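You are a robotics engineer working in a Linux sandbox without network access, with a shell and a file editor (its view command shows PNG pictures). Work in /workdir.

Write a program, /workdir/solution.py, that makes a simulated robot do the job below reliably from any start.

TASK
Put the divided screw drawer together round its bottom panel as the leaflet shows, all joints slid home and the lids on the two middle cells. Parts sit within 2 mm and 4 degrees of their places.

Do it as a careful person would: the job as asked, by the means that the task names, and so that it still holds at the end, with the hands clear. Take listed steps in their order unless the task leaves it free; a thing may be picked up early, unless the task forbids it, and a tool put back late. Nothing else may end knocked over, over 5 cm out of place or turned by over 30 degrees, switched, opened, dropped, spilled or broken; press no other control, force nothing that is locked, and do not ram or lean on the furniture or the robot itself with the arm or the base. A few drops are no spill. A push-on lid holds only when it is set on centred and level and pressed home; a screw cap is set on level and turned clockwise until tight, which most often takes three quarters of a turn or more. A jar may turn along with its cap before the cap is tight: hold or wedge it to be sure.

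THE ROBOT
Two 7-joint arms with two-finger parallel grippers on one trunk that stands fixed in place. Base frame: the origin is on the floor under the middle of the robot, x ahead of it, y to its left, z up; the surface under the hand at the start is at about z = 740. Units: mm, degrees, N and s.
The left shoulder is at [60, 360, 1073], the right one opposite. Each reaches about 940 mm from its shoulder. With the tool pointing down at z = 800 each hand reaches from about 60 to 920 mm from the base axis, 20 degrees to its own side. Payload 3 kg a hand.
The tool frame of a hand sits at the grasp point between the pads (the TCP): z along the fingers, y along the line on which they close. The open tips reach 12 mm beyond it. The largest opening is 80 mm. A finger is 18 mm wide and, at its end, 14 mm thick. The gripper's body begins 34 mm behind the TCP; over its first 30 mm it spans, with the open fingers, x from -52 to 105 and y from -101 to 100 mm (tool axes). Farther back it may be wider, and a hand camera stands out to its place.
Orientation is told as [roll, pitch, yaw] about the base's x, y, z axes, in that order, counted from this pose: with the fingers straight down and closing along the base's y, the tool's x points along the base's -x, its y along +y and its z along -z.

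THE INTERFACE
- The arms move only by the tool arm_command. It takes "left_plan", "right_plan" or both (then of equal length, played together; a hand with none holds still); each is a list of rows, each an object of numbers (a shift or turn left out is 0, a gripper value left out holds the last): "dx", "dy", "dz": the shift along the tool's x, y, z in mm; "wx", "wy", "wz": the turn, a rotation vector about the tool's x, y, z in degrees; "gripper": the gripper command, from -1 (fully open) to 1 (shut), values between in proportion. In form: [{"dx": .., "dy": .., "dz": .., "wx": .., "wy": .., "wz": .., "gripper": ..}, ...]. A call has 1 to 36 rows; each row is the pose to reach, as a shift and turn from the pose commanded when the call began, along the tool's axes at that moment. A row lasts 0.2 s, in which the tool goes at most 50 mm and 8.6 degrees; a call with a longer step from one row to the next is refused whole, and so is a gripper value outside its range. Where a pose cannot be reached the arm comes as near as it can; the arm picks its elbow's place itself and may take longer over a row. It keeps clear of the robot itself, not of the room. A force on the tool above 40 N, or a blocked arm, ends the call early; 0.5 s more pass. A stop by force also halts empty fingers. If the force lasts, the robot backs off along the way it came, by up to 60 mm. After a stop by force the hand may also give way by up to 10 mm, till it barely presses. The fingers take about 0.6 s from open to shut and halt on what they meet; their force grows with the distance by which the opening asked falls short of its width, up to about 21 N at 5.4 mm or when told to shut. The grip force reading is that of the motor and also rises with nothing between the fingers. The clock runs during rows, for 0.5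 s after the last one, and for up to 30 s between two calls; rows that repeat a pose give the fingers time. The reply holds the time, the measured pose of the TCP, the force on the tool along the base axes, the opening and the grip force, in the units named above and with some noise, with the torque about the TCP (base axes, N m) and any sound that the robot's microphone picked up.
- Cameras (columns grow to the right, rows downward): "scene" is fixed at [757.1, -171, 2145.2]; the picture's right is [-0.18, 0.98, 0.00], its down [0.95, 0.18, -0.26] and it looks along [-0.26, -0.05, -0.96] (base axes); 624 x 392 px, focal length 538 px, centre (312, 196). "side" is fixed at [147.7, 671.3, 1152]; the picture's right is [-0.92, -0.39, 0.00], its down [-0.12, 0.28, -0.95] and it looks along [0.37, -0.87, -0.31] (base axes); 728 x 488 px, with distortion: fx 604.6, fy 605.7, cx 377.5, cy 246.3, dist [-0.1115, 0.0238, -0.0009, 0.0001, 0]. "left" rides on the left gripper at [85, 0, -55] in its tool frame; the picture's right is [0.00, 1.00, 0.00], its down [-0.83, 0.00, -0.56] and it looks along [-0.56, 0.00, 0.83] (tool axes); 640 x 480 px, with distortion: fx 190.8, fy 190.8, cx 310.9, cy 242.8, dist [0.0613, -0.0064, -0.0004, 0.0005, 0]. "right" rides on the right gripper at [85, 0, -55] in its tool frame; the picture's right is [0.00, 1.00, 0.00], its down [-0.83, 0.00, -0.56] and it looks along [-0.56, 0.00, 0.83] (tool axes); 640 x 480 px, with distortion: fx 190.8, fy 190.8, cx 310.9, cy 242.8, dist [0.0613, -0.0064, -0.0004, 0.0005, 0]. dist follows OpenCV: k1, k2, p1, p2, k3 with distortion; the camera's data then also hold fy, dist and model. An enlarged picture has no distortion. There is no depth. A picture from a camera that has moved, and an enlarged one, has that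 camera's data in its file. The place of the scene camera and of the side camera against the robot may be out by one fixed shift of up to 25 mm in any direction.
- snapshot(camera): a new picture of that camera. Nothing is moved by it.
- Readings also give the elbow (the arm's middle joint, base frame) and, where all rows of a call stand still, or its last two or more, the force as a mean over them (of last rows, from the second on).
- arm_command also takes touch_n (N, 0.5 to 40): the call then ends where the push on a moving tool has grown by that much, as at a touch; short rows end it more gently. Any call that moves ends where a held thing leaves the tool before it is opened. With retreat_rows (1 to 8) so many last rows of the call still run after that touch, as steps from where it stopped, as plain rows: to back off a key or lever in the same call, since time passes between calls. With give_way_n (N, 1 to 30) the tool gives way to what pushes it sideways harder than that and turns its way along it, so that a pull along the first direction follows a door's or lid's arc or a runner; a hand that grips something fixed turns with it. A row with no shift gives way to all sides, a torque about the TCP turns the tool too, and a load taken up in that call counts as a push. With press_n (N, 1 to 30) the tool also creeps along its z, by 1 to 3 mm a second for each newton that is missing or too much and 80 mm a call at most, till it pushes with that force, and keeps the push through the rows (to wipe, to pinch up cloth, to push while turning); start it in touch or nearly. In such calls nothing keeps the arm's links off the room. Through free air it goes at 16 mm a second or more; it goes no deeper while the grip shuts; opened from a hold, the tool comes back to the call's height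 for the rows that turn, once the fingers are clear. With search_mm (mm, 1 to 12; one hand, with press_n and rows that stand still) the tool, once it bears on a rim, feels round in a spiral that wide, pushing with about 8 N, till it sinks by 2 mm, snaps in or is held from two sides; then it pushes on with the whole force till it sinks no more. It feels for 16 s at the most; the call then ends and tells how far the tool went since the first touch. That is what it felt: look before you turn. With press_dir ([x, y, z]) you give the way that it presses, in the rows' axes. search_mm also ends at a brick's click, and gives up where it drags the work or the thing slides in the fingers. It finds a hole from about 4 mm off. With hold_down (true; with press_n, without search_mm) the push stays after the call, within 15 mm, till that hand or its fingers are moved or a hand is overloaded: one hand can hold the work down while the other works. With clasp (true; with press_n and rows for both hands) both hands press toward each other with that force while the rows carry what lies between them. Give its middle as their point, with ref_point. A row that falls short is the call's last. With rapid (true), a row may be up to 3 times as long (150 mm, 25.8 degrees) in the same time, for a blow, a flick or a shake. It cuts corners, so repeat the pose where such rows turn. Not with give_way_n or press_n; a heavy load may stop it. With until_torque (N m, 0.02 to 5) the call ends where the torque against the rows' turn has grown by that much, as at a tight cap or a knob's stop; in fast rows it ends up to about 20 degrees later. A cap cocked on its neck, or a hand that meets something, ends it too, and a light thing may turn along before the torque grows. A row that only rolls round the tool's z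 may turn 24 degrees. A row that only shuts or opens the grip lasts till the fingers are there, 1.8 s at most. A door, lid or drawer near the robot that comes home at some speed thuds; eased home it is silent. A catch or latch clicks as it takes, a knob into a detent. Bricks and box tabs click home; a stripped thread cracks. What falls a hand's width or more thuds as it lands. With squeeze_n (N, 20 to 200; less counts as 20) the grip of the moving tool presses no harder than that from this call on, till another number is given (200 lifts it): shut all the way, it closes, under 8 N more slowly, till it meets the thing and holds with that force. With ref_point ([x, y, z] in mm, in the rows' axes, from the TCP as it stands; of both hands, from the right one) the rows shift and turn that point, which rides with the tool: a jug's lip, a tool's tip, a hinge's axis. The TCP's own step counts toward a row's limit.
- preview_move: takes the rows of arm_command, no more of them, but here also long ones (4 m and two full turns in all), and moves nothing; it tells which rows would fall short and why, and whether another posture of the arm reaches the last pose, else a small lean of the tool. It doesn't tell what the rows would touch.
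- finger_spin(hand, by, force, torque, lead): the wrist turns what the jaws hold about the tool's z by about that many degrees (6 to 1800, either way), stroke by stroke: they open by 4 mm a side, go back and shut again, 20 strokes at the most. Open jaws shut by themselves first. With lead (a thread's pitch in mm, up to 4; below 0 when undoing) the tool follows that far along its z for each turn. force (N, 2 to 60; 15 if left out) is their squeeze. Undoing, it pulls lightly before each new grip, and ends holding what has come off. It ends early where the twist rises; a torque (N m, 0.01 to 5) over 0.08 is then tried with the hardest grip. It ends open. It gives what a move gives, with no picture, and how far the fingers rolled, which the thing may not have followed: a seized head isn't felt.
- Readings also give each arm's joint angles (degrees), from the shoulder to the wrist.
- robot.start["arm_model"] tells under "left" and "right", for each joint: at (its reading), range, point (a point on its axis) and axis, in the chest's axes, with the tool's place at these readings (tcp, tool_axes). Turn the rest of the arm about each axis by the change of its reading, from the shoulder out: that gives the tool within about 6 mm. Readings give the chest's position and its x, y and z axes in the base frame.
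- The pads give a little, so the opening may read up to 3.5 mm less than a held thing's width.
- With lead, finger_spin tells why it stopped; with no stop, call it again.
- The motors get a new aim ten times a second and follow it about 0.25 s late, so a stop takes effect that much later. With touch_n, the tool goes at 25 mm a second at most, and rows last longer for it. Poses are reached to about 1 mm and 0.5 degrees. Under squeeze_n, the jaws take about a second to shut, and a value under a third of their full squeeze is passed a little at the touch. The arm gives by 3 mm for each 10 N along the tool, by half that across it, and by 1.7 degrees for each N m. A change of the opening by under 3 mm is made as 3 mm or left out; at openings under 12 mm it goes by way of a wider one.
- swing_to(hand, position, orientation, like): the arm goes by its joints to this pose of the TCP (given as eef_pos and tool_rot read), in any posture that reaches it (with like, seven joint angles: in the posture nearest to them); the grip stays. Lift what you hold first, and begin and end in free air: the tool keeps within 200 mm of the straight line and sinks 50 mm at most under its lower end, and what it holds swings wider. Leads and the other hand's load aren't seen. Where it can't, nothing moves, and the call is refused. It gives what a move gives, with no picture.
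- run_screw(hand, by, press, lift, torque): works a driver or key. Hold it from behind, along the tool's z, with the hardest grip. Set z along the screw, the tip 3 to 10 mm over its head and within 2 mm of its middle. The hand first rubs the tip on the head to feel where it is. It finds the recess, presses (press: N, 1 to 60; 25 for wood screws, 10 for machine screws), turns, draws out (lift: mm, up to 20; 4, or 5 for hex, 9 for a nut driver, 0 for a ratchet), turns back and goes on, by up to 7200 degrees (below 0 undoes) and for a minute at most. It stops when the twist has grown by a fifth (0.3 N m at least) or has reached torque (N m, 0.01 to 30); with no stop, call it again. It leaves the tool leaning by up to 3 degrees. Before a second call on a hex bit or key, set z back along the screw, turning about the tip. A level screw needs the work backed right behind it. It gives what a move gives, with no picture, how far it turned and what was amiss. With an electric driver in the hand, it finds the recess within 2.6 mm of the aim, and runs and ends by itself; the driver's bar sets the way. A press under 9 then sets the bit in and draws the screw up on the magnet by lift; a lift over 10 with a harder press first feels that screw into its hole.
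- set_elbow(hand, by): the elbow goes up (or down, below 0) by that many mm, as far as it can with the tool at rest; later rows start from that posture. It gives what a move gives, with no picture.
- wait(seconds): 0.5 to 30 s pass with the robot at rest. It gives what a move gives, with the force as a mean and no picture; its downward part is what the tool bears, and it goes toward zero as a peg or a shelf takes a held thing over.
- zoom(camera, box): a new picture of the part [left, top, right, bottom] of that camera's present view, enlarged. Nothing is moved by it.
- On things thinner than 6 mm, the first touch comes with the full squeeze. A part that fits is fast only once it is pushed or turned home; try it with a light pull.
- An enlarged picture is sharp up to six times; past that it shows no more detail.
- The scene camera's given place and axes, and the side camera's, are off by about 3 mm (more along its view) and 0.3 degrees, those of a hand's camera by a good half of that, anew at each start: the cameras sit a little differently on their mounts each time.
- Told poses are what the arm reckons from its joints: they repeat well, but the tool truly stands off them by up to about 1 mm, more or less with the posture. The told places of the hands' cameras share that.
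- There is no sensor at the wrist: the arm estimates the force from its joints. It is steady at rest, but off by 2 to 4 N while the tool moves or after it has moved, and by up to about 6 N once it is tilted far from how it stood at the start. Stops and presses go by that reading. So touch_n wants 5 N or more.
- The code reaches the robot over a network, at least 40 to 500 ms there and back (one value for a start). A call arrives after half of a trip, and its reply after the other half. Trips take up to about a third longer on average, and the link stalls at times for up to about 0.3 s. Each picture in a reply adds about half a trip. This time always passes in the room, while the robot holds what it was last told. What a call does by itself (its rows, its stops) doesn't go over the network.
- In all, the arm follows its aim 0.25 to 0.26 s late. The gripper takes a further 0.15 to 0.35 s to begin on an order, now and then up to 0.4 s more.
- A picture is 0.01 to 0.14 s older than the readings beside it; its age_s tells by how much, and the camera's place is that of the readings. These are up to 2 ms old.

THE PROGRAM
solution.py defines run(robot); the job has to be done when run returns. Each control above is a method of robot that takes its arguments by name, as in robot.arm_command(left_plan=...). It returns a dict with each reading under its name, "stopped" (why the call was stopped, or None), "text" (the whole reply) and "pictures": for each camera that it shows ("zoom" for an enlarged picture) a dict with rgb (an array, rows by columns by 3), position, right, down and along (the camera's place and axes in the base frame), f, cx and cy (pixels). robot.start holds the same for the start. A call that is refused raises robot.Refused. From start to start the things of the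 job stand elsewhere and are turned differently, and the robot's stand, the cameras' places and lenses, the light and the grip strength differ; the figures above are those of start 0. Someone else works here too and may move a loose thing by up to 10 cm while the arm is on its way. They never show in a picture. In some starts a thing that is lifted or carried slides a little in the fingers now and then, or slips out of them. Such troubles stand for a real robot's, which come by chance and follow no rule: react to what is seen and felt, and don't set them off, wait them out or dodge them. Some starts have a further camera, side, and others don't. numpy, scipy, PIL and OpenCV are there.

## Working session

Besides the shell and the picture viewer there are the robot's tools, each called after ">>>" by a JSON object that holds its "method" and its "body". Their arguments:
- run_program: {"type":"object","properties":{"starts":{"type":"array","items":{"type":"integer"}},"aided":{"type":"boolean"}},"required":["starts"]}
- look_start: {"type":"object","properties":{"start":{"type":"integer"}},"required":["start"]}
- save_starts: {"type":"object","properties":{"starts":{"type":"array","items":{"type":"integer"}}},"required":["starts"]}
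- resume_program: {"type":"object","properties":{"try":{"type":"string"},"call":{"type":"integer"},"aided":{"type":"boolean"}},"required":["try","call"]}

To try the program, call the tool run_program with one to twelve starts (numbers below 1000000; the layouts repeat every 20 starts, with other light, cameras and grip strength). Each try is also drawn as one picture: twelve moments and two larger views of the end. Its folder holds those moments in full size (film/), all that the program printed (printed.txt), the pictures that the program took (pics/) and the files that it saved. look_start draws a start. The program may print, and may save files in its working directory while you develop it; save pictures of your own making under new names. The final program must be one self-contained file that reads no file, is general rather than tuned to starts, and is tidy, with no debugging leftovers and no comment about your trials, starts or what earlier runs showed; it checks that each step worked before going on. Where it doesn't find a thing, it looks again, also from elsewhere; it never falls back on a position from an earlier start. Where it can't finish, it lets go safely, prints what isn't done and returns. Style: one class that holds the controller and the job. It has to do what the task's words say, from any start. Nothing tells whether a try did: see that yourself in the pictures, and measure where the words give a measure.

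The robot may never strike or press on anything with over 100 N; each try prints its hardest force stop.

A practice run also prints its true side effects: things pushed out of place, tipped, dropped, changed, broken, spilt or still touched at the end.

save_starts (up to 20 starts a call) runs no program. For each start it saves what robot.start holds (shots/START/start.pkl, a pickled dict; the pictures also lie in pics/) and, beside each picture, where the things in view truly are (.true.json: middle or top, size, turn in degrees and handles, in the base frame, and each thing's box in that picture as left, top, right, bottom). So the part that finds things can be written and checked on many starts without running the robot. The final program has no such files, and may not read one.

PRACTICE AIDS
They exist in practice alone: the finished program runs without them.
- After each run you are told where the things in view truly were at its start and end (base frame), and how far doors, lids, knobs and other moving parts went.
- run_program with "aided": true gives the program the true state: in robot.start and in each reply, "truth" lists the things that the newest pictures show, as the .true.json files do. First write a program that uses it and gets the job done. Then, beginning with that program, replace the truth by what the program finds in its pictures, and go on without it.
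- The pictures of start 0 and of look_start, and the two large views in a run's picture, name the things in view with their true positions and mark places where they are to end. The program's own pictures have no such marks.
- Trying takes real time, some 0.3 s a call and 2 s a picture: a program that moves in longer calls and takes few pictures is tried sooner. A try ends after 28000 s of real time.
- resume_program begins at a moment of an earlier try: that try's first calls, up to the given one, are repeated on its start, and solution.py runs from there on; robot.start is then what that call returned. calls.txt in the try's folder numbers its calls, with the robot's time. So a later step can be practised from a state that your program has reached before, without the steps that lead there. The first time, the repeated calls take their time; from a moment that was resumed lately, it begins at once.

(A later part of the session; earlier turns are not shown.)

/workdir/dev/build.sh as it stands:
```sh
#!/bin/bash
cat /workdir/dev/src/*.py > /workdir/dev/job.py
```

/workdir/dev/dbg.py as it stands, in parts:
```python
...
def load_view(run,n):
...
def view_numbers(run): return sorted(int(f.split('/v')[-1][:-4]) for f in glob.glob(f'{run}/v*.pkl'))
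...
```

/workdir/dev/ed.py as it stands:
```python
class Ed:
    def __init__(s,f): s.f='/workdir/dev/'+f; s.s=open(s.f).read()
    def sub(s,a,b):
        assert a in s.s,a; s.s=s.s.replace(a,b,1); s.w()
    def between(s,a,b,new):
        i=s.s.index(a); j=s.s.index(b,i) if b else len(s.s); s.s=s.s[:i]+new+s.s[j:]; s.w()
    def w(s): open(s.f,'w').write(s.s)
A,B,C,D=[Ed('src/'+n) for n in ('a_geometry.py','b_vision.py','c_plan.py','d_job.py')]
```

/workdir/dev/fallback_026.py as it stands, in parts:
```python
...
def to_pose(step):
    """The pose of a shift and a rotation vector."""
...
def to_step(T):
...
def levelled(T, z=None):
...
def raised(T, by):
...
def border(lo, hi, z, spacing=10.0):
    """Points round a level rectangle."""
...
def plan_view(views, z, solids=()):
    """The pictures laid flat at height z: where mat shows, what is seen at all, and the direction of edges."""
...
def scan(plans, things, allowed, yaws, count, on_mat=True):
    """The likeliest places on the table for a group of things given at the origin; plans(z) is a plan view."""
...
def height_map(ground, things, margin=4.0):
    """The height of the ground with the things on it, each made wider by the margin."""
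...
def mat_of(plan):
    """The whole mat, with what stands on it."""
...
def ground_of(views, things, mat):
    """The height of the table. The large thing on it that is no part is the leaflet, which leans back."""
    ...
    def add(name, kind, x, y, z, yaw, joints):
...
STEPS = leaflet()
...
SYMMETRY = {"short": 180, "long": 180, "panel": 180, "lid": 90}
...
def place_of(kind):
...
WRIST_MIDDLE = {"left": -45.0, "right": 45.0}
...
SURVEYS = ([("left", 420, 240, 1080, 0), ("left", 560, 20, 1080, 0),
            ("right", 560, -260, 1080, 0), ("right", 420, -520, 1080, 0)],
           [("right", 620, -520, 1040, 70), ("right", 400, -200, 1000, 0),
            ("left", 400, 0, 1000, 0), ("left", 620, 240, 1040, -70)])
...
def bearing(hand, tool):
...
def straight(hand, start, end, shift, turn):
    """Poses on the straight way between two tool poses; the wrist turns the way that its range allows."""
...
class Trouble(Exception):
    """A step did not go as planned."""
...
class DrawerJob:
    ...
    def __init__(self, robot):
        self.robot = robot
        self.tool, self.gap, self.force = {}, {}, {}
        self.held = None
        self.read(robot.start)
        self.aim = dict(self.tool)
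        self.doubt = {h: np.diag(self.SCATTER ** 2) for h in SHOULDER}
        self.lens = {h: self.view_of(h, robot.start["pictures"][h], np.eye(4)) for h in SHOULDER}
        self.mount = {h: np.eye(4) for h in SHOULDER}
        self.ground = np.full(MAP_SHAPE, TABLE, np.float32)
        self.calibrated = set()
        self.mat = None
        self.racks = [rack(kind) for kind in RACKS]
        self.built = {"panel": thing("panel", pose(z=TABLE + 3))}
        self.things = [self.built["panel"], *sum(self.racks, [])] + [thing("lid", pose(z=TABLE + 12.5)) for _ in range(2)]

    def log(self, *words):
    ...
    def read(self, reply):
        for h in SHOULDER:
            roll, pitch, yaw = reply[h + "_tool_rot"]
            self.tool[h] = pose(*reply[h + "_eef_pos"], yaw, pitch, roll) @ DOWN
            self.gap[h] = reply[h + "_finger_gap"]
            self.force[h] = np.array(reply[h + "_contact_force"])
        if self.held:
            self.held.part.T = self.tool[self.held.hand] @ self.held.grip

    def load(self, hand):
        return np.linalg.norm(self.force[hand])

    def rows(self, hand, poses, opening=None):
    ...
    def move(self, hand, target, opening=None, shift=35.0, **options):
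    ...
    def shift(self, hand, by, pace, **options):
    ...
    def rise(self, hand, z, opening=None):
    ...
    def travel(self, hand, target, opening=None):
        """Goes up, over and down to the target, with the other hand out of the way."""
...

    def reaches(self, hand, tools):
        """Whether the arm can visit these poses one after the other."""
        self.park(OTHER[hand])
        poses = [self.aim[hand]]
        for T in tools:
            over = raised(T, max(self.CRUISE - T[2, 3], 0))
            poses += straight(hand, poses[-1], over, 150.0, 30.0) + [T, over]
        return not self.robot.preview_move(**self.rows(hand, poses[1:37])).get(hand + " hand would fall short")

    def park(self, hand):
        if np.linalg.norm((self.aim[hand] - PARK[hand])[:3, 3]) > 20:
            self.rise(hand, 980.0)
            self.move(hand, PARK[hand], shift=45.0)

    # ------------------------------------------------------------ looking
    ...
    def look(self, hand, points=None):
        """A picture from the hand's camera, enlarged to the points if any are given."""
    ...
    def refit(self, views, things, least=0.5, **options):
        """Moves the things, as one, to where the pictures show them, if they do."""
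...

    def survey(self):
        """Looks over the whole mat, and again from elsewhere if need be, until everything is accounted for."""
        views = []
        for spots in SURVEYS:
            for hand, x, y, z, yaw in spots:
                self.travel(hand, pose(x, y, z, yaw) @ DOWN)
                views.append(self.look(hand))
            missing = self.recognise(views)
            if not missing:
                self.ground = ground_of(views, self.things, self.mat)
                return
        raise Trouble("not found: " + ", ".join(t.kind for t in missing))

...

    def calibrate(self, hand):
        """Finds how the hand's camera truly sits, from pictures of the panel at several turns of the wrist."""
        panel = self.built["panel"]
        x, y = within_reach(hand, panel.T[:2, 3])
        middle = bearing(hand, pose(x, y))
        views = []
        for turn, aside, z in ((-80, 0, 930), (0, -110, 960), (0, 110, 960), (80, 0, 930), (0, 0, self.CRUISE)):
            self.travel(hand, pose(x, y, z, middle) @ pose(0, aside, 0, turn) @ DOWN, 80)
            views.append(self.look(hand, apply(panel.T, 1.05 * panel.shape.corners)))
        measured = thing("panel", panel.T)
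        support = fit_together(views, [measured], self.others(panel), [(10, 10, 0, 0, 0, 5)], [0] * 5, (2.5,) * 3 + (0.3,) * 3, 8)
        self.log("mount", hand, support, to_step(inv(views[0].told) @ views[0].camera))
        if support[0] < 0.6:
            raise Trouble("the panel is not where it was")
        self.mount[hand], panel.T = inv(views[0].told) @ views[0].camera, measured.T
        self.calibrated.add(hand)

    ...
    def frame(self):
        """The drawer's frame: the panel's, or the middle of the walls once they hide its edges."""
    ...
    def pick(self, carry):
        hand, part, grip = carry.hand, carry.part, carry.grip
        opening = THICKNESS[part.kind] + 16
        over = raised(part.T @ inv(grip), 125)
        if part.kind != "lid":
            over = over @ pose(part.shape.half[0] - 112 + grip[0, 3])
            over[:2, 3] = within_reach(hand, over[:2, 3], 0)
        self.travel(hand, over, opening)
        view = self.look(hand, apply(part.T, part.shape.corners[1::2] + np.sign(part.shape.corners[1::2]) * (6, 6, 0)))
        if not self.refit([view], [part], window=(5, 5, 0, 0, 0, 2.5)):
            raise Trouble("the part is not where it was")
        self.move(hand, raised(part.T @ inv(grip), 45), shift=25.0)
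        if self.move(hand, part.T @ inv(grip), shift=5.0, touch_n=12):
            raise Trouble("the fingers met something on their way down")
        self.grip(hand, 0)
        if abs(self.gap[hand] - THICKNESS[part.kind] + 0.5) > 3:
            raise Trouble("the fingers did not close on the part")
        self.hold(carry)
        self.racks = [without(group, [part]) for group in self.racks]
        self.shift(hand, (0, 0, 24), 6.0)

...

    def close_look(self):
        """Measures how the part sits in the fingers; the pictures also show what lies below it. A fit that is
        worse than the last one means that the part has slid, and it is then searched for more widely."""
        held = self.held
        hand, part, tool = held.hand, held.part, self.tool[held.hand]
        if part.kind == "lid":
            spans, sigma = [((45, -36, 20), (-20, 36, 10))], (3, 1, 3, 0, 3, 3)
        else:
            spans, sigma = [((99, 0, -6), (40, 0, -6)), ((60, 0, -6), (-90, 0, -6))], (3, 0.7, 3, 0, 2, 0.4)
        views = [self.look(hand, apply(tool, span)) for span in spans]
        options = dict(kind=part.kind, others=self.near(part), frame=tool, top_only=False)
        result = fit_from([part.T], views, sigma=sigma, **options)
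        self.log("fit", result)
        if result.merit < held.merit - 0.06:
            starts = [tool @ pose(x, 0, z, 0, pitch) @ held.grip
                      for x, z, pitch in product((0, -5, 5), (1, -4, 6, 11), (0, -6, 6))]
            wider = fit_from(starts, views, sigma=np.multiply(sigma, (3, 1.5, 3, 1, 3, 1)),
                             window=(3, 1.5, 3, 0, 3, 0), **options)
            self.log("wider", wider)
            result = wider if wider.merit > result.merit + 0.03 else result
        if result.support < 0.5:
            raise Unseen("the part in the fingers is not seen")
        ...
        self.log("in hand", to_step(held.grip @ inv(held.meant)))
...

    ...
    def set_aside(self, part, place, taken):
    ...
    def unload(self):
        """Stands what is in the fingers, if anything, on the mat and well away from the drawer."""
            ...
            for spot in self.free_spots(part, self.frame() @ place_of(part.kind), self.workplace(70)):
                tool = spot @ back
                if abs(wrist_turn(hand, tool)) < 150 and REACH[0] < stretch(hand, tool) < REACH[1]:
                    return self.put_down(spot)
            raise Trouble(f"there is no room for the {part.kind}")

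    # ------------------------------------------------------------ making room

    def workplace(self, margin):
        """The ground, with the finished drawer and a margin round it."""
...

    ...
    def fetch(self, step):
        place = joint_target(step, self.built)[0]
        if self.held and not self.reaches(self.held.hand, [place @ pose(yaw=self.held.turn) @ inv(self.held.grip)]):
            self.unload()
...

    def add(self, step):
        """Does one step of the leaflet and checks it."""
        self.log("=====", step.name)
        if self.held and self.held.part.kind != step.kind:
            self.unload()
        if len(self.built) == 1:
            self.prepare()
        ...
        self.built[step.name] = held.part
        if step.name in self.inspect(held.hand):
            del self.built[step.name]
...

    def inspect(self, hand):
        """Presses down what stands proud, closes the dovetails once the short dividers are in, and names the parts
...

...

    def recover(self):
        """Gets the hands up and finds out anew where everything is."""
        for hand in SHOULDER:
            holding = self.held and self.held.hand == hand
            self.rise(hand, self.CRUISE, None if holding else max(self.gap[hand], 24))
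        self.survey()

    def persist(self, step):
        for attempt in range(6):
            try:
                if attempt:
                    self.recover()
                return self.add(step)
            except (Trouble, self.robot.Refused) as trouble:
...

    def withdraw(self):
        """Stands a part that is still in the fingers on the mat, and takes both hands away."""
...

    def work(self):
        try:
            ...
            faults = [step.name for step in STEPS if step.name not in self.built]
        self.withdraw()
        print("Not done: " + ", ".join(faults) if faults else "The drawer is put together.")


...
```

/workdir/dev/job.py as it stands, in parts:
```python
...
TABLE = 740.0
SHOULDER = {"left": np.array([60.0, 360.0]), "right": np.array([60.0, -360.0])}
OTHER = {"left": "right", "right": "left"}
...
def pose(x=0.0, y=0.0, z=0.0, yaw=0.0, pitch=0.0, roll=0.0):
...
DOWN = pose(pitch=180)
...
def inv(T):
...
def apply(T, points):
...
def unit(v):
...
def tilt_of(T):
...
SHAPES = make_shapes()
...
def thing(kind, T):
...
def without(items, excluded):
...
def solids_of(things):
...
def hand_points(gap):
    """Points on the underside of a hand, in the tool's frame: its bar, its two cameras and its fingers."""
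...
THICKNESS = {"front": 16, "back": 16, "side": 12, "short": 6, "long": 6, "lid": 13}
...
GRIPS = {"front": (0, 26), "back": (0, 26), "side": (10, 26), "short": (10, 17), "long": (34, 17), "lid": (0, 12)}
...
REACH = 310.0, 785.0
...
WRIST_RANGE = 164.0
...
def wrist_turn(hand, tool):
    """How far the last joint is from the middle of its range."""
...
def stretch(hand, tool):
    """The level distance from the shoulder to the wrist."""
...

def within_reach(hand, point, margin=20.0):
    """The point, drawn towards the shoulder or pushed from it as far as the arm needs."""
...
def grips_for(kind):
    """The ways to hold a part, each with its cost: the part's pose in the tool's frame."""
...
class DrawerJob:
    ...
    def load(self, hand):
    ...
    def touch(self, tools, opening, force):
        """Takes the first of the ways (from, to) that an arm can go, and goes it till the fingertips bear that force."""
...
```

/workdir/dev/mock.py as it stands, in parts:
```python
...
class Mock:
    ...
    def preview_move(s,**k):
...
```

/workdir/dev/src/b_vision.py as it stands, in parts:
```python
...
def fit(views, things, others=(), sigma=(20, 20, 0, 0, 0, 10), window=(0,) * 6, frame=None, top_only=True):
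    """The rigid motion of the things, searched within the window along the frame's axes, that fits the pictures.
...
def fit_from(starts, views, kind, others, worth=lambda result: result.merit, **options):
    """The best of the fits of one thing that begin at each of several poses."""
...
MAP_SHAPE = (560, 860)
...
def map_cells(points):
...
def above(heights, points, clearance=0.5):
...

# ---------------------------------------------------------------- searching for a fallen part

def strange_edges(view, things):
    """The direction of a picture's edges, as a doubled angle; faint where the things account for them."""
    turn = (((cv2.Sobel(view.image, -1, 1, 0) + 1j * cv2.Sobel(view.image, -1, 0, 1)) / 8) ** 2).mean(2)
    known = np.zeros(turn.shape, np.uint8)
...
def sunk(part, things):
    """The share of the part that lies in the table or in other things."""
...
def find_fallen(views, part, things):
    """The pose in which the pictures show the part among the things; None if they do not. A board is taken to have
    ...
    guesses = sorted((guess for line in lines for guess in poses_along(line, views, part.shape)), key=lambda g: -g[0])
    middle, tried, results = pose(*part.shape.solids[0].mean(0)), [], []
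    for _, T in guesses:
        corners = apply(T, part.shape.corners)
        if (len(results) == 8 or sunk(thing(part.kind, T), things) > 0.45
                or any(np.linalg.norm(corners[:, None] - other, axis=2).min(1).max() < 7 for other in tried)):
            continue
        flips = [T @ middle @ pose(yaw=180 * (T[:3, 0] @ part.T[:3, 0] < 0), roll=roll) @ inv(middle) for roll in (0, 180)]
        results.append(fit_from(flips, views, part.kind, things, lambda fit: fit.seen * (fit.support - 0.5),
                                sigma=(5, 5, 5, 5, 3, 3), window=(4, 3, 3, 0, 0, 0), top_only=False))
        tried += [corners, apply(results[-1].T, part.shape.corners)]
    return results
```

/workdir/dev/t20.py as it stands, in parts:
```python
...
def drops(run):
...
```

```bash
cd /workdir/dev && cp -r src src_v4 && python3 - <<'E'
from ed import *
A.s+='''

def hand_boxes(gap):
    """Boxes round a hand and the way that it comes. They leave out the last 4 mm of the fingertips, which may touch."""
    boxes = [((-22, -102, -200), (22, 102, -34)), ((-33, -102, -200), (33, 102, -60)), ((-54, -20, -200), (108, 20, -41))]
    for width, front in ((14, 8), (22, -9), (30, -16)):
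        boxes += [((-9, y, -200), (9, y + width, front)) for y in (gap / 2, -gap / 2 - width)]
    return np.array(boxes)


def separation(frames, boxes, solids):
    """For each frame, how far at least its boxes are from the solids; below zero where they overlap."""
    least = np.full(len(frames), np.inf)
    for T, solid in solids:
        local = inv(T @ pose(*solid.mean(0))) @ frames
        own = local[:, :3, :3].transpose(0, 2, 1)
        crossed = np.cross(own[:, :, None], np.eye(3)).reshape(-1, 9, 3) + 1e-6
        axes = unit(np.concatenate([0 * own + np.eye(3), own, crossed], 1)).transpose(0, 2, 1)
        middles = np.mean(boxes, axis=-2) @ own + local[:, None, :3, 3]
        spans = np.ptp(solid, axis=0)[None] @ np.abs(axes) + np.ptp(boxes, axis=-2) @ np.abs(own @ axes)
        least = np.minimum(least, (np.abs(middles @ axes) - spans / 2).max(2).min(1))
    return least


TABLE_TOP = np.eye(4), np.array([(-2000, -2000, 0), (2000, 2000, TABLE)])
'''; A.w()
B.sub("\n\n\n\n# ---------------------------------------------------------------- searching for a fallen","\n\n\n# ---------------------------------------------------------------- searching for a fallen")
B.between("    middle, tried, results =","",'''    middle, tried, results = pose(*part.shape.solids[0].mean(0)), [], []

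    def worth(result):
        return result.seen * (result.support - 0.5) * (sunk(thing(part.kind, result.T), things) < 0.45)

    for T in [part.T] + [T for _, T in guesses]:
        corners = apply(T, part.shape.corners)
        if (len(results) == 9 or sunk(thing(part.kind, T), things) > 0.45
                or any(np.linalg.norm(corners[:, None] - other, axis=2).min(1).max() < 7 for other in tried)):
            continue
        flips = [T @ middle @ pose(yaw=180 * (T[:3, 0] @ part.T[:3, 0] < 0), roll=roll) @ inv(middle) for roll in (0, 180)]
        results.append(fit_from(flips, views, part.kind, things, worth,
                                sigma=(5, 5, 5, 5, 3, 3), window=(4, 3, 3, 0, 0, 0), top_only=False))
        tried += [corners, apply(results[-1].T, part.shape.corners)]
    best = max(results, key=worth, default=None)
    return best.T if best and best.support > 0.62 and worth(best) > 200 else None
''')
C.sub('''def within_reach(''','''def comfortable(hand, tool):
    return abs(wrist_turn(hand, tool)) < WRIST_RANGE - 12 and REACH[0] - 25 < stretch(hand, tool) < REACH[1]


def within_reach(''')
C.s+='''

# ---------------------------------------------------------------- getting at a fallen part

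CLEARANCE = 1.5
MEETING = pose(470, 0, 1000)


@cache
def any_grips(kind):
    """The usual grips, and those that only serve to get hold of a part: by its faces from either edge, or across
    its width. With an upright one the part can be stood on its foot."""
    def grip(T, width, cost, upright, usual=False):
        return Record(T=T, width=width, cost=cost + 50 * (not usual) + 120 * (not upright), upright=upright, usual=usual)

    grips = [grip(T, THICKNESS[kind], cost / 3, True, True) for cost, T in grips_for(kind)]
    if kind == "lid":
        return grips + [grip(inv(pose(0, 0, -10, yaw)), 52, 0, False) for yaw in range(0, 360, 90)]
    half = SHAPES[kind].half
    for x, pitch, flip in product((0, -32, 32, -64, 64, -90, 90), (0, -22, 22, -45, 45), (0, 180)):
        moment = abs(x) * half.prod() / 1e5
        if abs(x) > half[0] - 14 or moment > 24:
            continue
        holds = [(roll, GRIPS[kind][1], THICKNESS[kind], abs(pitch) / 2) for roll in (0, 180)]
        holds += [(roll, 12 + abs(pitch) / 12 - half[1] - deeper, 2 * half[2], 2 * abs(pitch) - 3 * deeper)
                  for roll, deeper in product((-90, 90), (0, 4)) if abs(pitch) < 30]
        grips += [grip(inv(pose(roll=roll) @ pose(x, 0, up, 0, pitch) @ pose(yaw=flip) @ DOWN), width,
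                       cost + 2 * moment + abs(x) / 8, roll == 0) for roll, up, width, cost in holds]
    return grips


def with_hands(options, ground):
    """The options for each hand that can do them clear of the leaflet, the cheapest first."""
    return sorted((Record(**{**vars(option), "hand": hand, "cost": option.cost + abs(wrist_turn(hand, option.tools[0])) / 8
                             + abs(stretch(hand, option.tools[0]) - 520) / 12})
                   for option, hand in product(options, SHOULDER)
                   if all(comfortable(hand, T) and above(ground, apply(T, hand_points(80)), -6) for T in option.tools)),
                  key=lambda option: option.cost)


def rescues(part, fixed, loose, misses):
    """The ways to take a part as it lies, with the loose things that have to go first. The fingers may come astride
    a leaning board and right it about its foot before they shut. Grips near the missed ones cost more."""
    foot = pose(0, *part.shape.corners[apply(part.T, part.shape.corners)[:, 2].argmin(), 1:])
    options = []
    for grip, turn in product(any_grips(part.kind), (0,) if part.kind == "lid" else range(-45, 46, 15)):
        righted = part.T @ foot @ pose(roll=turn) @ inv(foot)
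        aligned, tool = part.T @ inv(grip.T), righted @ inv(grip.T)
        lean = tilt_of(tool @ DOWN)
        if lean < 50 and (not turn or (grip.width < 20 and abs(tool[2, 1]) < abs(aligned[2, 1]) - 0.15)):
            again = sum(np.linalg.norm((inv(grip.T) - inv(T))[:3, 3]) < 20 for T in misses)
            options.append(Record(grip=grip, righted=righted, tools=(pose(*(aligned - tool)[:3, 3]) @ tool, tool),
                                  opening=min(grip.width + 16 + 0.55 * abs(turn), 80),
                                  cost=grip.cost + 3 * abs(turn) + 1.5 * lean + 70 * again))
    if not options:
        return []
    tools, boxes = np.array([o.tools for o in options]), np.array([hand_boxes(o.opening) for o in options])
    rooms = np.array([np.minimum(*(separation(tools[:, k], boxes, solids) for k in (0, 1)))
                      for solids in [solids_of(fixed) + [TABLE_TOP]] + [solids_of([t]) for t in loose]])
    rooms[0] = np.minimum(rooms[0], separation(tools[:, 0], boxes, solids_of([part])))
    for option, room in zip(options, rooms.T):
        option.blockers = [t for t, free in zip(loose, room[1:]) if free < CLEARANCE]
        option.cost += 200 * len(option.blockers) - 12 * room[room >= CLEARANCE].min(initial=6)
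    return [option for option, room in zip(options, rooms[0]) if room >= CLEARANCE]


def handovers(giver, held, gap):
    """The ways for the other hand to take the part upright: both hands lean towards each other over the mat."""
    taker, options = OTHER[giver], []
    grips = [grip for grip in any_grips(held.part.kind) if grip.upright]
    takings = np.array([held.grip @ inv(grip.T) for grip in grips])
    rooms = separation(takings, hand_boxes(34), [(np.eye(4), box) for box in hand_boxes(gap + 16)])
    rooms[separation(takings, hand_boxes(34), solids_of([thing(held.part.kind, held.grip)])) < CLEARANCE] = 0
    for grip, taking, room in zip(grips, takings, rooms):
        if room < (5 if held.part.kind == "lid" else 15):
            continue
        x, y, z = unit((0, 0, 1) - taking[:3, 2])
        between = pose(*taking[:3, 3] / 2, np.degrees(np.arctan2(y, x)), -np.degrees(np.arcsin(z)))
        for aside, spin in product((0, -25, 25), range(0, 360, 15)):
            tool = MEETING @ pose(yaw=aside - 90 * np.sign(SHOULDER[giver][1]), roll=spin) @ inv(between)
            tools = {giver: tool, taker: tool @ taking}
            lean = max(tilt_of(T @ DOWN) for T in tools.values())
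            twist = max(abs(wrist_turn(hand, T)) for hand, T in tools.items()) if lean < 100 else np.inf
            if twist < 135:
                options.append(Record(grip=grip, tools=tools, cost=grip.cost + lean + twist / 3 + abs(aside) / 2 - 3 * min(room, 35)))
    return sorted(options, key=lambda option: option.cost)


def shoves(part, things, mat):
    """Pushes with the fingertips that slide a part to where there is more room round it."""
    box, solids, options = part.shape.solids[0], solids_of(things), []
    for axis, end in product(range(3), (0, 1)):
        way = (1 - 2 * end) * part.T[:3, axis]
        if abs(way[2]) > 0.7:
            continue
        face = pose(*apply(part.T, np.eye(3)[axis] * box[end]), np.degrees(np.arctan2(way[1], way[0])))
        slides = np.array([face @ pose(x) @ inv(face) for x in range(0, 180, 20)])
        rooms = separation(slides @ part.T, box[None], solids)
        on_mat = np.array([mat[map_cells(apply(T, part.shape.corners))].all() for T in slides @ part.T])
        for lean, spin, depth in product((0, 15, 32), range(0, 360, 90), (2, 8)):
            opening = 0 if spin % 180 else 14 if axis == 0 else 50
            start = face @ pose(-8, 0, lean / 12 - depth, 0, -lean) @ pose(-14 if spin % 180 else -9, 0, 12, spin) @ DOWN
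            free = separation(slides @ start, hand_boxes(opening), solids + [TABLE_TOP]) > CLEARANCE
            free &= (rooms > min(rooms[0], 0) - 2) & (separation(start[None], hand_boxes(opening), [(part.T, box)]) > 0)
            options += [Record(tools=(start, slides[k] @ start), opening=opening,
                               cost=5 * k + lean - depth + 30 * (not opening) - 3 * min(rooms[k], 100))
                        for k in range(2, len(slides)) if free[:k + 1].all() and on_mat[k]]
    return options
'''; C.w()
E
./build.sh
cat > t25.py <<'E'
from t20 import *
import time,os
def states():
    if os.path.exists('drops.pkl'): return pickle.load(open('drops.pkl','rb'))
    out=[]
    for s in (40,41,44,45,46,48):
      run='../runs/025_start%d'%s
      for i,(kind,ns,p) in enumerate(drops(run)):
        vs=[load_view(run,n) for n in ns]; th=vs[0].things
        prev=load_view(run,max(n for n in view_numbers(run) if n<ns[0]))
        part=[t for t in prev.things if t.kind==kind and not any(np.allclose(t.T,o.T) for o in th)][0]
        for t in th:
            if np.linalg.norm(t.T[:2,3]-p[:2])<260:
                r=fit(vs,[t],without(th,[t]),window=(5,5,0,0,0,2))
                if r.support>.6: t.T=r.motion@t.T
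        T=find_fallen(vs,part,th); print(s,i,kind,T is not None)
        if T is not None: out.append((s,i,kind,T,[(t.kind,t.T) for t in th]))
    pickle.dump(out,open('drops.pkl','wb')); return out
def desc(o):
    g=inv(o.grip.T); return '%s w%d x%d %s lean%d c%d%s'%(o.hand[0],o.grip.width,g[0,3],'usual' if o.grip.usual else 'up' if o.grip.upright else 'HO',tilt_of(o.tools[0]@DOWN),o.cost,''.join(' B:'+b.kind for b in o.blockers))+' op%d'%o.opening
if __name__=='__main__':
  ground=np.full(MAP_SHAPE,TABLE,np.float32)
  for s,i,kind,T,th in states():
    th=[thing(*t) for t in th]; part=thing(kind,T); t0=time.time()
    fixed=[t for t in th if t.kind in('panel','stand4','stand5')]; loose=without(th,fixed)
    os_=with_hands(rescues(part,fixed,loose,[]),ground); t1=time.time()-t0
    ho=''
    if os_ and not os_[0].grip.upright:
        o=os_[0]; hs=handovers(o.hand,Record(part=part,grip=o.grip.T),o.grip.width)
        ho=' -> %d'%len(hs)+(' x%d usual%d'%(inv(hs[0].grip.T)[0,3],hs[0].grip.usual)+''.join(' %d/%d'%(tilt_of(T@DOWN),wrist_turn(h,T)) for h,T in hs[0].tools.items()) if hs else '')
    sh=with_hands(shoves(part,th,ground>0),ground)
    print(s,i,kind,'tilt%d z%d'%(tilt_of(T),T[2,3]),len(os_),desc(os_[0]) if os_ else '',ho,'| sh',len(sh),'%.1f %.1f'%(t1,time.time()-t0))
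E
export OMP_NUM_THREADS=1 MALLOC_MMAP_THRESHOLD_=1000000000 MALLOC_TRIM_THRESHOLD_=1000000000; timeout 560 python3 t25.py | grep -v True
```

```text
40 0 back tilt6 z789 14 r w16 x0 usual lean6 c-60 op32  | sh 29 0.4 1.4
40 1 short tilt8 z779 34 r w6 x10 usual lean8 c-52 op22  | sh 30 0.4 1.4
40 2 side tilt86 z762 39 r w72 x-32 HO lean7 c150 op80  -> 242 x64 usual0 46/-71 46/-92 | sh 0 0.5 2.4
40 3 lid tilt0 z752 38 l w13 x0 usual lean0 c-65 op29  | sh 432 0.2 2.1
40 4 long tilt2 z766 36 r w6 x-90 up lean2 c22 op22  | sh 85 0.5 1.6
41 0 front tilt89 z753 24 r w72 x0 HO lean0 c138 op80  -> 0 | sh 167 0.4 1.8
41 1 side tilt59 z782 64 r w12 x-10 usual lean14 c89 op52  | sh 288 0.5 1.9
41 2 short tilt0 z771 34 r w6 x10 usual lean0 c-68 op22  | sh 250 0.3 1.8
41 3 long tilt90 z766 62 r w46 x-64 HO lean0 c317 B:long op62  -> 325 x79 usual1 46/-75 46/84 | sh 39 0.6 2.2
41 4 lid tilt0 z751 23 r w13 x0 usual lean0 c-58 op29  | sh 180 0.1 1.3
44 0 long tilt89 z767 62 r w46 x90 HO lean0 c521 B:long B:front op62  -> 376 x-79 usual1 46/81 46/-93 | sh 28 0.3 1.4
44 1 side tilt3 z783 31 l w12 x10 usual lean3 c-27 op28  | sh 121 0.3 1.2
44 2 short tilt90 z748 43 r w46 x-32 HO lean0 c102 op62  -> 0 | sh 76 0.3 1.3
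44 3 front tilt4 z785 45 r w16 x0 usual lean4 c-54 op32  | sh 726 0.3 2.0
45 0 front tilt30 z785 104 r w16 x0 usual lean0 c78 op48  | sh 112 0.5 1.3
45 1 side tilt90 z751 41 r w72 x0 HO lean0 c133 op80  -> 142 x63 usual0 46/-57 46/77 | sh 305 0.2 1.0
45 2 short tilt0 z771 34 r w6 x10 usual lean0 c-69 op22  | sh 309 0.2 0.9
45 3 lid tilt0 z751 39 l w13 x0 usual lean0 c-60 op29  | sh 422 0.1 1.0
46 0 back tilt52 z784 57 r w16 x0 usual lean22 c261 B:front op48  | sh 100 0.3 0.9
46 1 short tilt8 z779 45 r w6 x10 usual lean8 c-45 op22  | sh 50 0.2 0.7
46 2 side tilt32 z786 142 l w12 x10 usual lean32 c-4 op28  | sh 243 0.3 1.4
46 3 lid tilt0 z752 38 r w13 x0 usual lean0 c-62 op29  | sh 446 0.1 1.3
46 4 long tilt89 z767 60 r w46 x0 HO lean0 c542 B:long B:front op62  -> 169 x-90 usual0 44/97 45/88 | sh 40 0.3 1.0
48 0 back tilt30 z785 104 r w16 x0 usual lean30 c-8 op32  | sh 150 0.4 1.2
48 1 short tilt89 z767 43 l w46 x-64 HO lean0 c507 B:short B:side op62  -> 395 x35 usual1 44/89 45/97 | sh 31 0.2 1.1
48 2 side tilt32 z787 98 l w12 x10 usual lean32 c1 op28  | sh 210 0.4 1.1
48 3 lid tilt0 z752 41 l w13 x0 usual lean0 c-57 op29  | sh 445 0.1 1.0
48 4 long tilt90 z757 79 r w46 x-64 HO lean8 c141 op62  -> 359 x79 usual1 46/-74 46/84 | sh 4 0.3 1.1
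```

```bash
cd /workdir/dev && python3 - <<'E'
from ed import *
C.sub('''    rooms = separation(takings, hand_boxes(34), [(np.eye(4), box) for box in hand_boxes(gap + 16)])
    rooms[separation(takings, hand_boxes(34), solids_of([thing(held.part.kind, held.grip)])) < CLEARANCE] = 0
''','''    boxes = hand_boxes(THICKNESS[kind] + 18)
    rooms = separation(takings, boxes, [(np.eye(4), box) for box in hand_boxes(gap + 8)])
    rooms[separation(takings, boxes, solids_of([thing(kind, held)])) < CLEARANCE] = 0
''')
C.sub("def handovers(giver, held, gap):","def handovers(giver, kind, held, gap):")
C.sub("any_grips(held.part.kind)","any_grips(kind)")
C.sub("held.grip @ inv(grip.T) for grip","held @ inv(grip.T) for grip")
C.sub('''room < (5 if held.part.kind == "lid" else 15):''','''room < 8:''')
C.sub('''12 + abs(pitch) / 12 - half[1] - deeper, 2 * half[2], 2 * abs(pitch) - 3 * deeper)''','''12 + abs(pitch) / 12 - half[1] - deeper, 2 * half[2], 2 * abs(pitch) - 3 * deeper
                   + max(64 - abs(x), 0))''')

D.sub('''        self.calibrated = set()
''','''        self.calibrated = set()
        self.strays, self.misses = [], []
''')
D.sub('''                self.held = None
                raise Trouble("the part slipped''','''                self.strays.append(self.held.part)
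                self.held = None
                raise Trouble("the part slipped''')
D.between("    def survey(self):","    def calibrate(self",'''    def groups(self):
        """The things that move as one: the drawer, the stands with their boards, and each part that stands alone."""
        groups = [list(self.built.values())] + self.racks
        return groups + [[t] for t in self.others(*sum(groups, []), *self.strays, self.held and self.held.part)]

    def survey(self):
        """Looks over the whole mat, and again from elsewhere if need be, until everything is accounted for."""
        views = []
        for spots in SURVEYS:
            for hand, x, y, z, yaw in spots:
                self.travel(hand, pose(x, y, z, yaw) @ DOWN)
                views.append(self.look(hand))
            plans = cache(lambda z: plan_view(views, z))
            self.mat = mat_of(plans(TABLE))
            moved = [group for group in self.groups() if not self.refit(views, group, 0.62, window=(5, 5, 0, 0, 0, 3))]
            missing = [group[0] for group in moved if not self.search(views, plans, group)]
            if not missing:
                self.ground = ground_of(views, self.things, self.mat)
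                return
        for t in missing:
            if t.kind == "panel" and 1 < len(self.built) < 4:
                self.strays.append(self.built.popitem()[1])
            elif t.kind in THICKNESS and self.mat[map_cells(t.T[:2, 3])]:
                self.strays.append(t)
        raise Trouble("not found: " + ", ".join(t.kind for t in missing))

    def search(self, views, plans, group):
        """Searches the mat for a group of things, and moves it to where it is found. A lone board may have fallen
        over, and is left to a closer search."""
        kind, others, home = group[0].kind, self.others(*group), inv(levelled(group[0].T, 0))
        if kind in THICKNESS and kind != "lid":
            return False
        model = [thing(t.kind, home @ t.T) for t in group]
        period = SYMMETRY.get(kind, 360) if len(group) == 1 else 360
        allowed = self.mat & (height_map(self.ground, others, 0) <= TABLE + 6)
        results = []
        for score, T in scan(plans, model, allowed, np.arange(0, period, 9 if kind == "lid" else 3), 4):
            result = fit(views, [thing(t.kind, T @ t.T) for t in model], others, window=(5, 5, 0, 0, 0, 4))
            results.append((result.support * min(result.seen / 80, 1) + 0.3 * score, result.motion @ T))
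        merit, T = max(results, key=lambda result: result[0], default=(0, None))
        self.log("search", kind, [round(float(r[0]), 2) for r in results], T)
        if merit > 0.95:
            for t in group:
                t.T = T @ home @ t.T
        return merit > 0.95

    def look_round(self, point):
        """Four close pictures of what lies round a point."""
        hand = min(SHOULDER, key=lambda hand: abs(np.linalg.norm(point - SHOULDER[hand]) - 560))
        x, y = within_reach(hand, point, 55)
        views = []
        for turn in (-135, -45, 45, 135):
            yaw = bearing(hand, pose(x, y)) + WRIST_MIDDLE[hand] + turn
            self.travel(hand, pose(x, y, 1000, yaw) @ pose(-45) @ DOWN)
            views.append(self.look(hand, apply(pose(*point, 0, yaw), border((-170, -170), (170, 170), TABLE + 20, 340))))
        return views

    def hunt(self, part):
        """Finds how a stray part lies: where it was last, or else round about."""
        for point in part.T[:2, 3] + [(0, 0), (-150, 0), (0, 170), (0, -170), (150, 0)]:
            views = self.look_round(point)
            for group in self.groups():
                if np.linalg.norm(group[0].T[:2, 3] - point) < 330:
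                    self.refit(views, group, 0.62, window=(5, 5, 0, 0, 0, 3))
            T = find_fallen(views, part, self.others(part))
            self.log("NOTE hunt", part.kind, T)
            if T is not None:
                part.T = T
                return
        raise Trouble(f"not found: {part.kind}")

''')
D.between("    def reaches(self","    def park(self",'''    def reaches(self, hand, tools):
        """Whether the arm can visit these poses one after the other."""
        self.park(OTHER[hand])
        poses = [self.aim[hand]]
        for T in tools:
            over = raised(T, max(self.CRUISE - T[2, 3], 0))
            poses += straight(hand, poses[-1], over, 150.0, 30.0) + [T, over]
        return self.possible(self.rows(hand, poses[1:37]))

    def possible(self, plans):
        reply = self.robot.preview_move(**plans)
        return not any(reply.get(hand + " hand would fall short") for hand in SHOULDER)

''')
D.between("        self.grip(hand, 0)\n        if abs(self.gap","    def close_look(",'''        self.seize(hand, part, grip, THICKNESS[part.kind], carry.turn)
        self.shift(hand, (0, 0, 24), 6.0)

    def seize(self, hand, part, grip, width, turn=0):
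        """Shuts the fingers on the part, which centres it and, if it is a board, squares it."""
        self.grip(hand, 0)
        if abs(self.gap[hand] - width + 0.5) > 3:
            raise Trouble("the fingers did not close on the part")
        off = to_step(inv(self.tool[hand]) @ part.T @ inv(grip))
        off[[1] if part.kind == "lid" else [1, 3, 5]] = 0
        self.held = Record(hand=hand, part=part, grip=to_pose(off) @ grip, turn=turn, meant=grip, merit=1.0)
        self.racks = [without(group, [part]) for group in self.racks]
        self.strays = without(self.strays, [part])

''')
D.sub('''                tool = spot @ back
                if abs(wrist_turn(hand, tool)) < 150 and REACH[0] < stretch(hand, tool) < REACH[1]:
''','''                if comfortable(hand, spot @ back):
''')
D.sub('''    # ------------------------------------------------------------ making room
''','''    # ------------------------------------------------------------ taking up a fallen part

    def rescue(self, part):
        """Gets a stray part upright into a hand, after clearing the way to it or pushing it into the open."""
        for _ in range(6):
            loose = [t for t in self.others(*self.built.values(), *self.strays) if t.kind in THICKNESS]
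            options = with_hands(rescues(part, self.others(part, *loose), loose, self.misses), self.ground)
            option = next((o for o in options[:20] if (o.grip.upright or handovers(o.hand, part.kind, o.grip.T, o.grip.width))
                           and self.reaches(o.hand, o.tools)), None)
            if option and not option.blockers:
                return self.take_up(part, option)
            if option:
                blocker = option.blockers[0]
                self.log("NOTE blocker", blocker.kind)
                taken = np.maximum(self.workplace(40), height_map(self.ground, [part], 110))
                self.set_aside(blocker, self.frame() @ place_of(blocker.kind), taken)
            else:
                self.shove(part)
            self.hunt(part)
        raise Trouble(f"no hand gets at the fallen {part.kind}")

    def take_up(self, part, option):
        hand, grip, (entry, tool) = option.hand, option.grip, option.tools
        self.log("NOTE take", hand, grip.width, inv(grip.T), "usual" * grip.usual, tilt_of(tool @ DOWN), option.opening)
        self.misses.append(grip.T)
        self.travel(hand, entry @ pose(z=-55), option.opening)
        self.move(hand, entry @ pose(z=1.5 * (grip.width > 20)), shift=4.0, touch_n=7)
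        self.log("NOTE depth", to_step(inv(entry) @ self.tool[hand]))
        if (inv(entry) @ self.tool[hand])[2, 3] < -5.5:
            self.move(hand, entry @ pose(z=-55), shift=8.0)
            raise Trouble("the fingers met something on their way down")
        if np.linalg.norm((tool - entry)[:3, 3]) > 1:
            self.move(hand, tool, shift=3.0, touch_n=12)
        part.T = option.righted
        self.seize(hand, part, grip.T, grip.width)
        self.shift(hand, 30 * unit((0, 0, 1) - tool[2, 1] * tool[:3, 1]), 5.0)
        self.rise(hand, self.CRUISE)
        if not grip.upright:
            grip = self.hand_over()
        self.misses = []
        if not grip.usual:
            self.unload()

    def hand_over(self):
        """Passes the held part to the other hand, and gives the grip in which that has it."""
        giver, part = self.held.hand, self.held.part
        taker, width = OTHER[giver], self.gap[giver]
        for option in handovers(giver, part.kind, self.held.grip, width)[:40]:
            offer = straight(giver, self.aim[giver], option.tools[giver], 150.0, 30.0)
            come = straight(taker, self.aim[taker], option.tools[taker] @ pose(z=-70), 150.0, 30.0) + [option.tools[taker]]
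            if self.possible({**self.rows(giver, offer + offer[-1:] * len(come)),
                              **self.rows(taker, [self.aim[taker]] * len(offer) + come)}):
                break
        else:
            self.drop_back()
        grip = option.grip
        self.log("NOTE hand over", inv(grip.T), option.tools[giver], option.tools[taker])
        self.rise(giver, 980.0)
        self.move(giver, option.tools[giver])
        self.move(taker, option.tools[taker] @ pose(z=-70), grip.width + 18)
        views = [self.look(hand, apply(part.T, 1.1 * part.shape.corners)) for hand in SHOULDER]
        self.refit(views, [part], 0.45, sigma=(4, 4, 4, 4, 4, 4), window=(3, 3, 3, 0, 0, 0), top_only=False)
        self.held.grip = inv(self.tool[giver]) @ part.T
        if self.move(taker, part.T @ inv(grip.T), shift=5.0, touch_n=10):
            raise Trouble("the hands met")
        self.seize(taker, part, grip.T, grip.width)
        self.grip(giver, width + 20)
        self.move(giver, self.aim[giver] @ pose(z=-70), shift=10.0)
        self.park(giver)
        return grip

    def drop_back(self):
        raise Trouble("the hands cannot pass the part on")

    def shove(self, part):
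        options = with_hands(shoves(part, self.others(part), self.mat), self.ground)
        option = next((o for o in options[:15] if self.reaches(o.hand, o.tools)), None)
        if not option:
            raise Trouble(f"no hand gets at the fallen {part.kind}")
        hand, (start, end) = option.hand, option.tools
        self.log("NOTE shove", hand, start, end, option.opening)
        self.travel(hand, raised(start, 50), option.opening)
        if self.move(hand, start, shift=4.0, touch_n=7):
            self.shift(hand, (0, 0, 1.5), 2.0)
        way, before = (end - start)[:3, 3], self.tool[hand]
        self.shift(hand, way, 5.0, touch_n=12)
        part.T = pose(*(self.tool[hand] - before)[:3, 3]) @ part.T
        self.shift(hand, (0, 0, 8) - 8 * unit(way), 3.0)

    # ------------------------------------------------------------ making room
''')
D.between("        if self.held and self.held.part.kind != step.kind:","        if len(self.built) == 1:",'''        while self.strays:
            self.unload()
            self.rescue(self.strays[0])
        if self.held and self.held.part.kind != step.kind:
            self.unload()
''')
D.between("        if self.held and not self.reaches(","        if self.held:\n            return",'''        if self.held:
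            tool = place @ pose(yaw=self.held.turn) @ inv(self.held.grip)
            if not (comfortable(self.held.hand, tool) and self.reaches(self.held.hand, [tool])):
                self.unload()
''')
D.between("        if step.name in self.inspect(held.hand):","    def inspect(",'''        faults = [name for name in self.inspect(held.hand) if name == step.name or name.startswith("lid")]
        self.strays += [self.built.pop(name) for name in faults]
        if faults:
            raise Trouble("it does not sit in its place")

''')
D.between("    def recover(self):","    def withdraw(",'''    def recover(self):
        """Gets the hands up, finds out anew where everything is, and frees the hands."""
        for hand in SHOULDER:
            holding = self.held and self.held.hand == hand
            if not holding:
                self.grip(hand, min(self.gap[hand] + 18, 80))
            self.rise(hand, self.CRUISE)
        for part in self.strays:
            self.hunt(part)
        self.survey()
        self.unload()

''')
D.between("    def work(self):","        self.withdraw()",'''    def missing(self):
        return [step for step in STEPS if step.name not in self.built]

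    def work(self):
        troubles, shaken = 0, False
        while self.missing() and troubles < 14:
            try:
                if shaken:
                    self.recover()
                shaken = False
                self.add(self.missing()[0])
            except (Trouble, self.robot.Refused) as trouble:
                print(f"{self.missing()[0].name}: {trouble}")
                self.log("TROUBLE", trouble)
                troubles, shaken = troubles + 1, True
        faults = [step.name for step in self.missing()] or self.faults
''')
D.sub('''        faults = [name for name in self.inspect(held.hand) if name == step.name or name.startswith("lid")]
''','''        self.faults = self.inspect(held.hand)
        faults = [name for name in self.faults if name == step.name or name.startswith("lid")]
''')
D.sub("self.strays, self.misses = [], []","self.strays, self.misses, self.faults = [], [], []")
E
./build.sh; sed -i 's/handovers(o.hand,Record(part=part,grip=o.grip.T),o.grip.width)/handovers(o.hand,kind,o.grip.T,o.grip.width)/' t25.py; export OMP_NUM_THREADS=1; python3 t25.py | grep HO; grep -n "DROP" -B25 -A12 fallback_026.py | head -5; ls *.py | tr '\n' ' '
```

```text
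40 2 side tilt86 z762 39 r w72 x-64 HO lean7 c179 op80  -> 427 x35 usual1 44/-89 45/-97 | sh 0 0.2 1.4
41 0 front tilt89 z753 24 r w72 x-64 HO lean0 c192 op80  -> 250 x25 usual1 46/85 46/-91 | sh 167 0.3 1.7
41 3 long tilt90 z766 62 r w46 x-64 HO lean0 c317 B:long op62  -> 570 x34 usual1 46/-76 46/83 | sh 39 0.4 1.9
44 0 long tilt89 z767 62 r w46 x90 HO lean0 c521 B:long B:front op62  -> 593 x-79 usual1 46/81 46/-93 | sh 28 0.4 1.9
44 2 short tilt90 z748 43 r w46 x-64 HO lean0 c134 op62  -> 411 x35 usual1 46/-76 46/82 | sh 76 0.2 1.5
45 1 side tilt90 z751 41 r w72 x64 HO lean0 c161 op80  -> 370 x-35 usual1 46/-75 46/82 | sh 305 0.3 2.0
46 4 long tilt89 z767 60 r w46 x64 HO lean0 c553 B:long B:front op62  -> 632 x-34 usual1 44/97 45/89 | sh 40 0.5 1.5
48 1 short tilt89 z767 43 l w46 x-64 HO lean0 c507 B:short B:side op62  -> 498 x35 usual1 44/89 45/97 | sh 31 0.2 1.2
48 4 long tilt90 z757 79 r w46 x-64 HO lean8 c141 op62  -> 572 x34 usual1 46/-76 46/82 | sh 4 0.3 1.3
dbg.py devrun.py ed.py fallback_026.py harness.py inhand.py job.py layouts.py lib.py mock.py mont.py plot.py rect.py t1.py t10.py t11.py t12.py t13.py t14.py t15.py t16.py t17.py t18.py t19.py t2.py t20.py t21.py t22.py t23.py t23b.py t24.py t25.py t3.py t4.py t5.py t6.py t7.py t8.py t9.py 
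```

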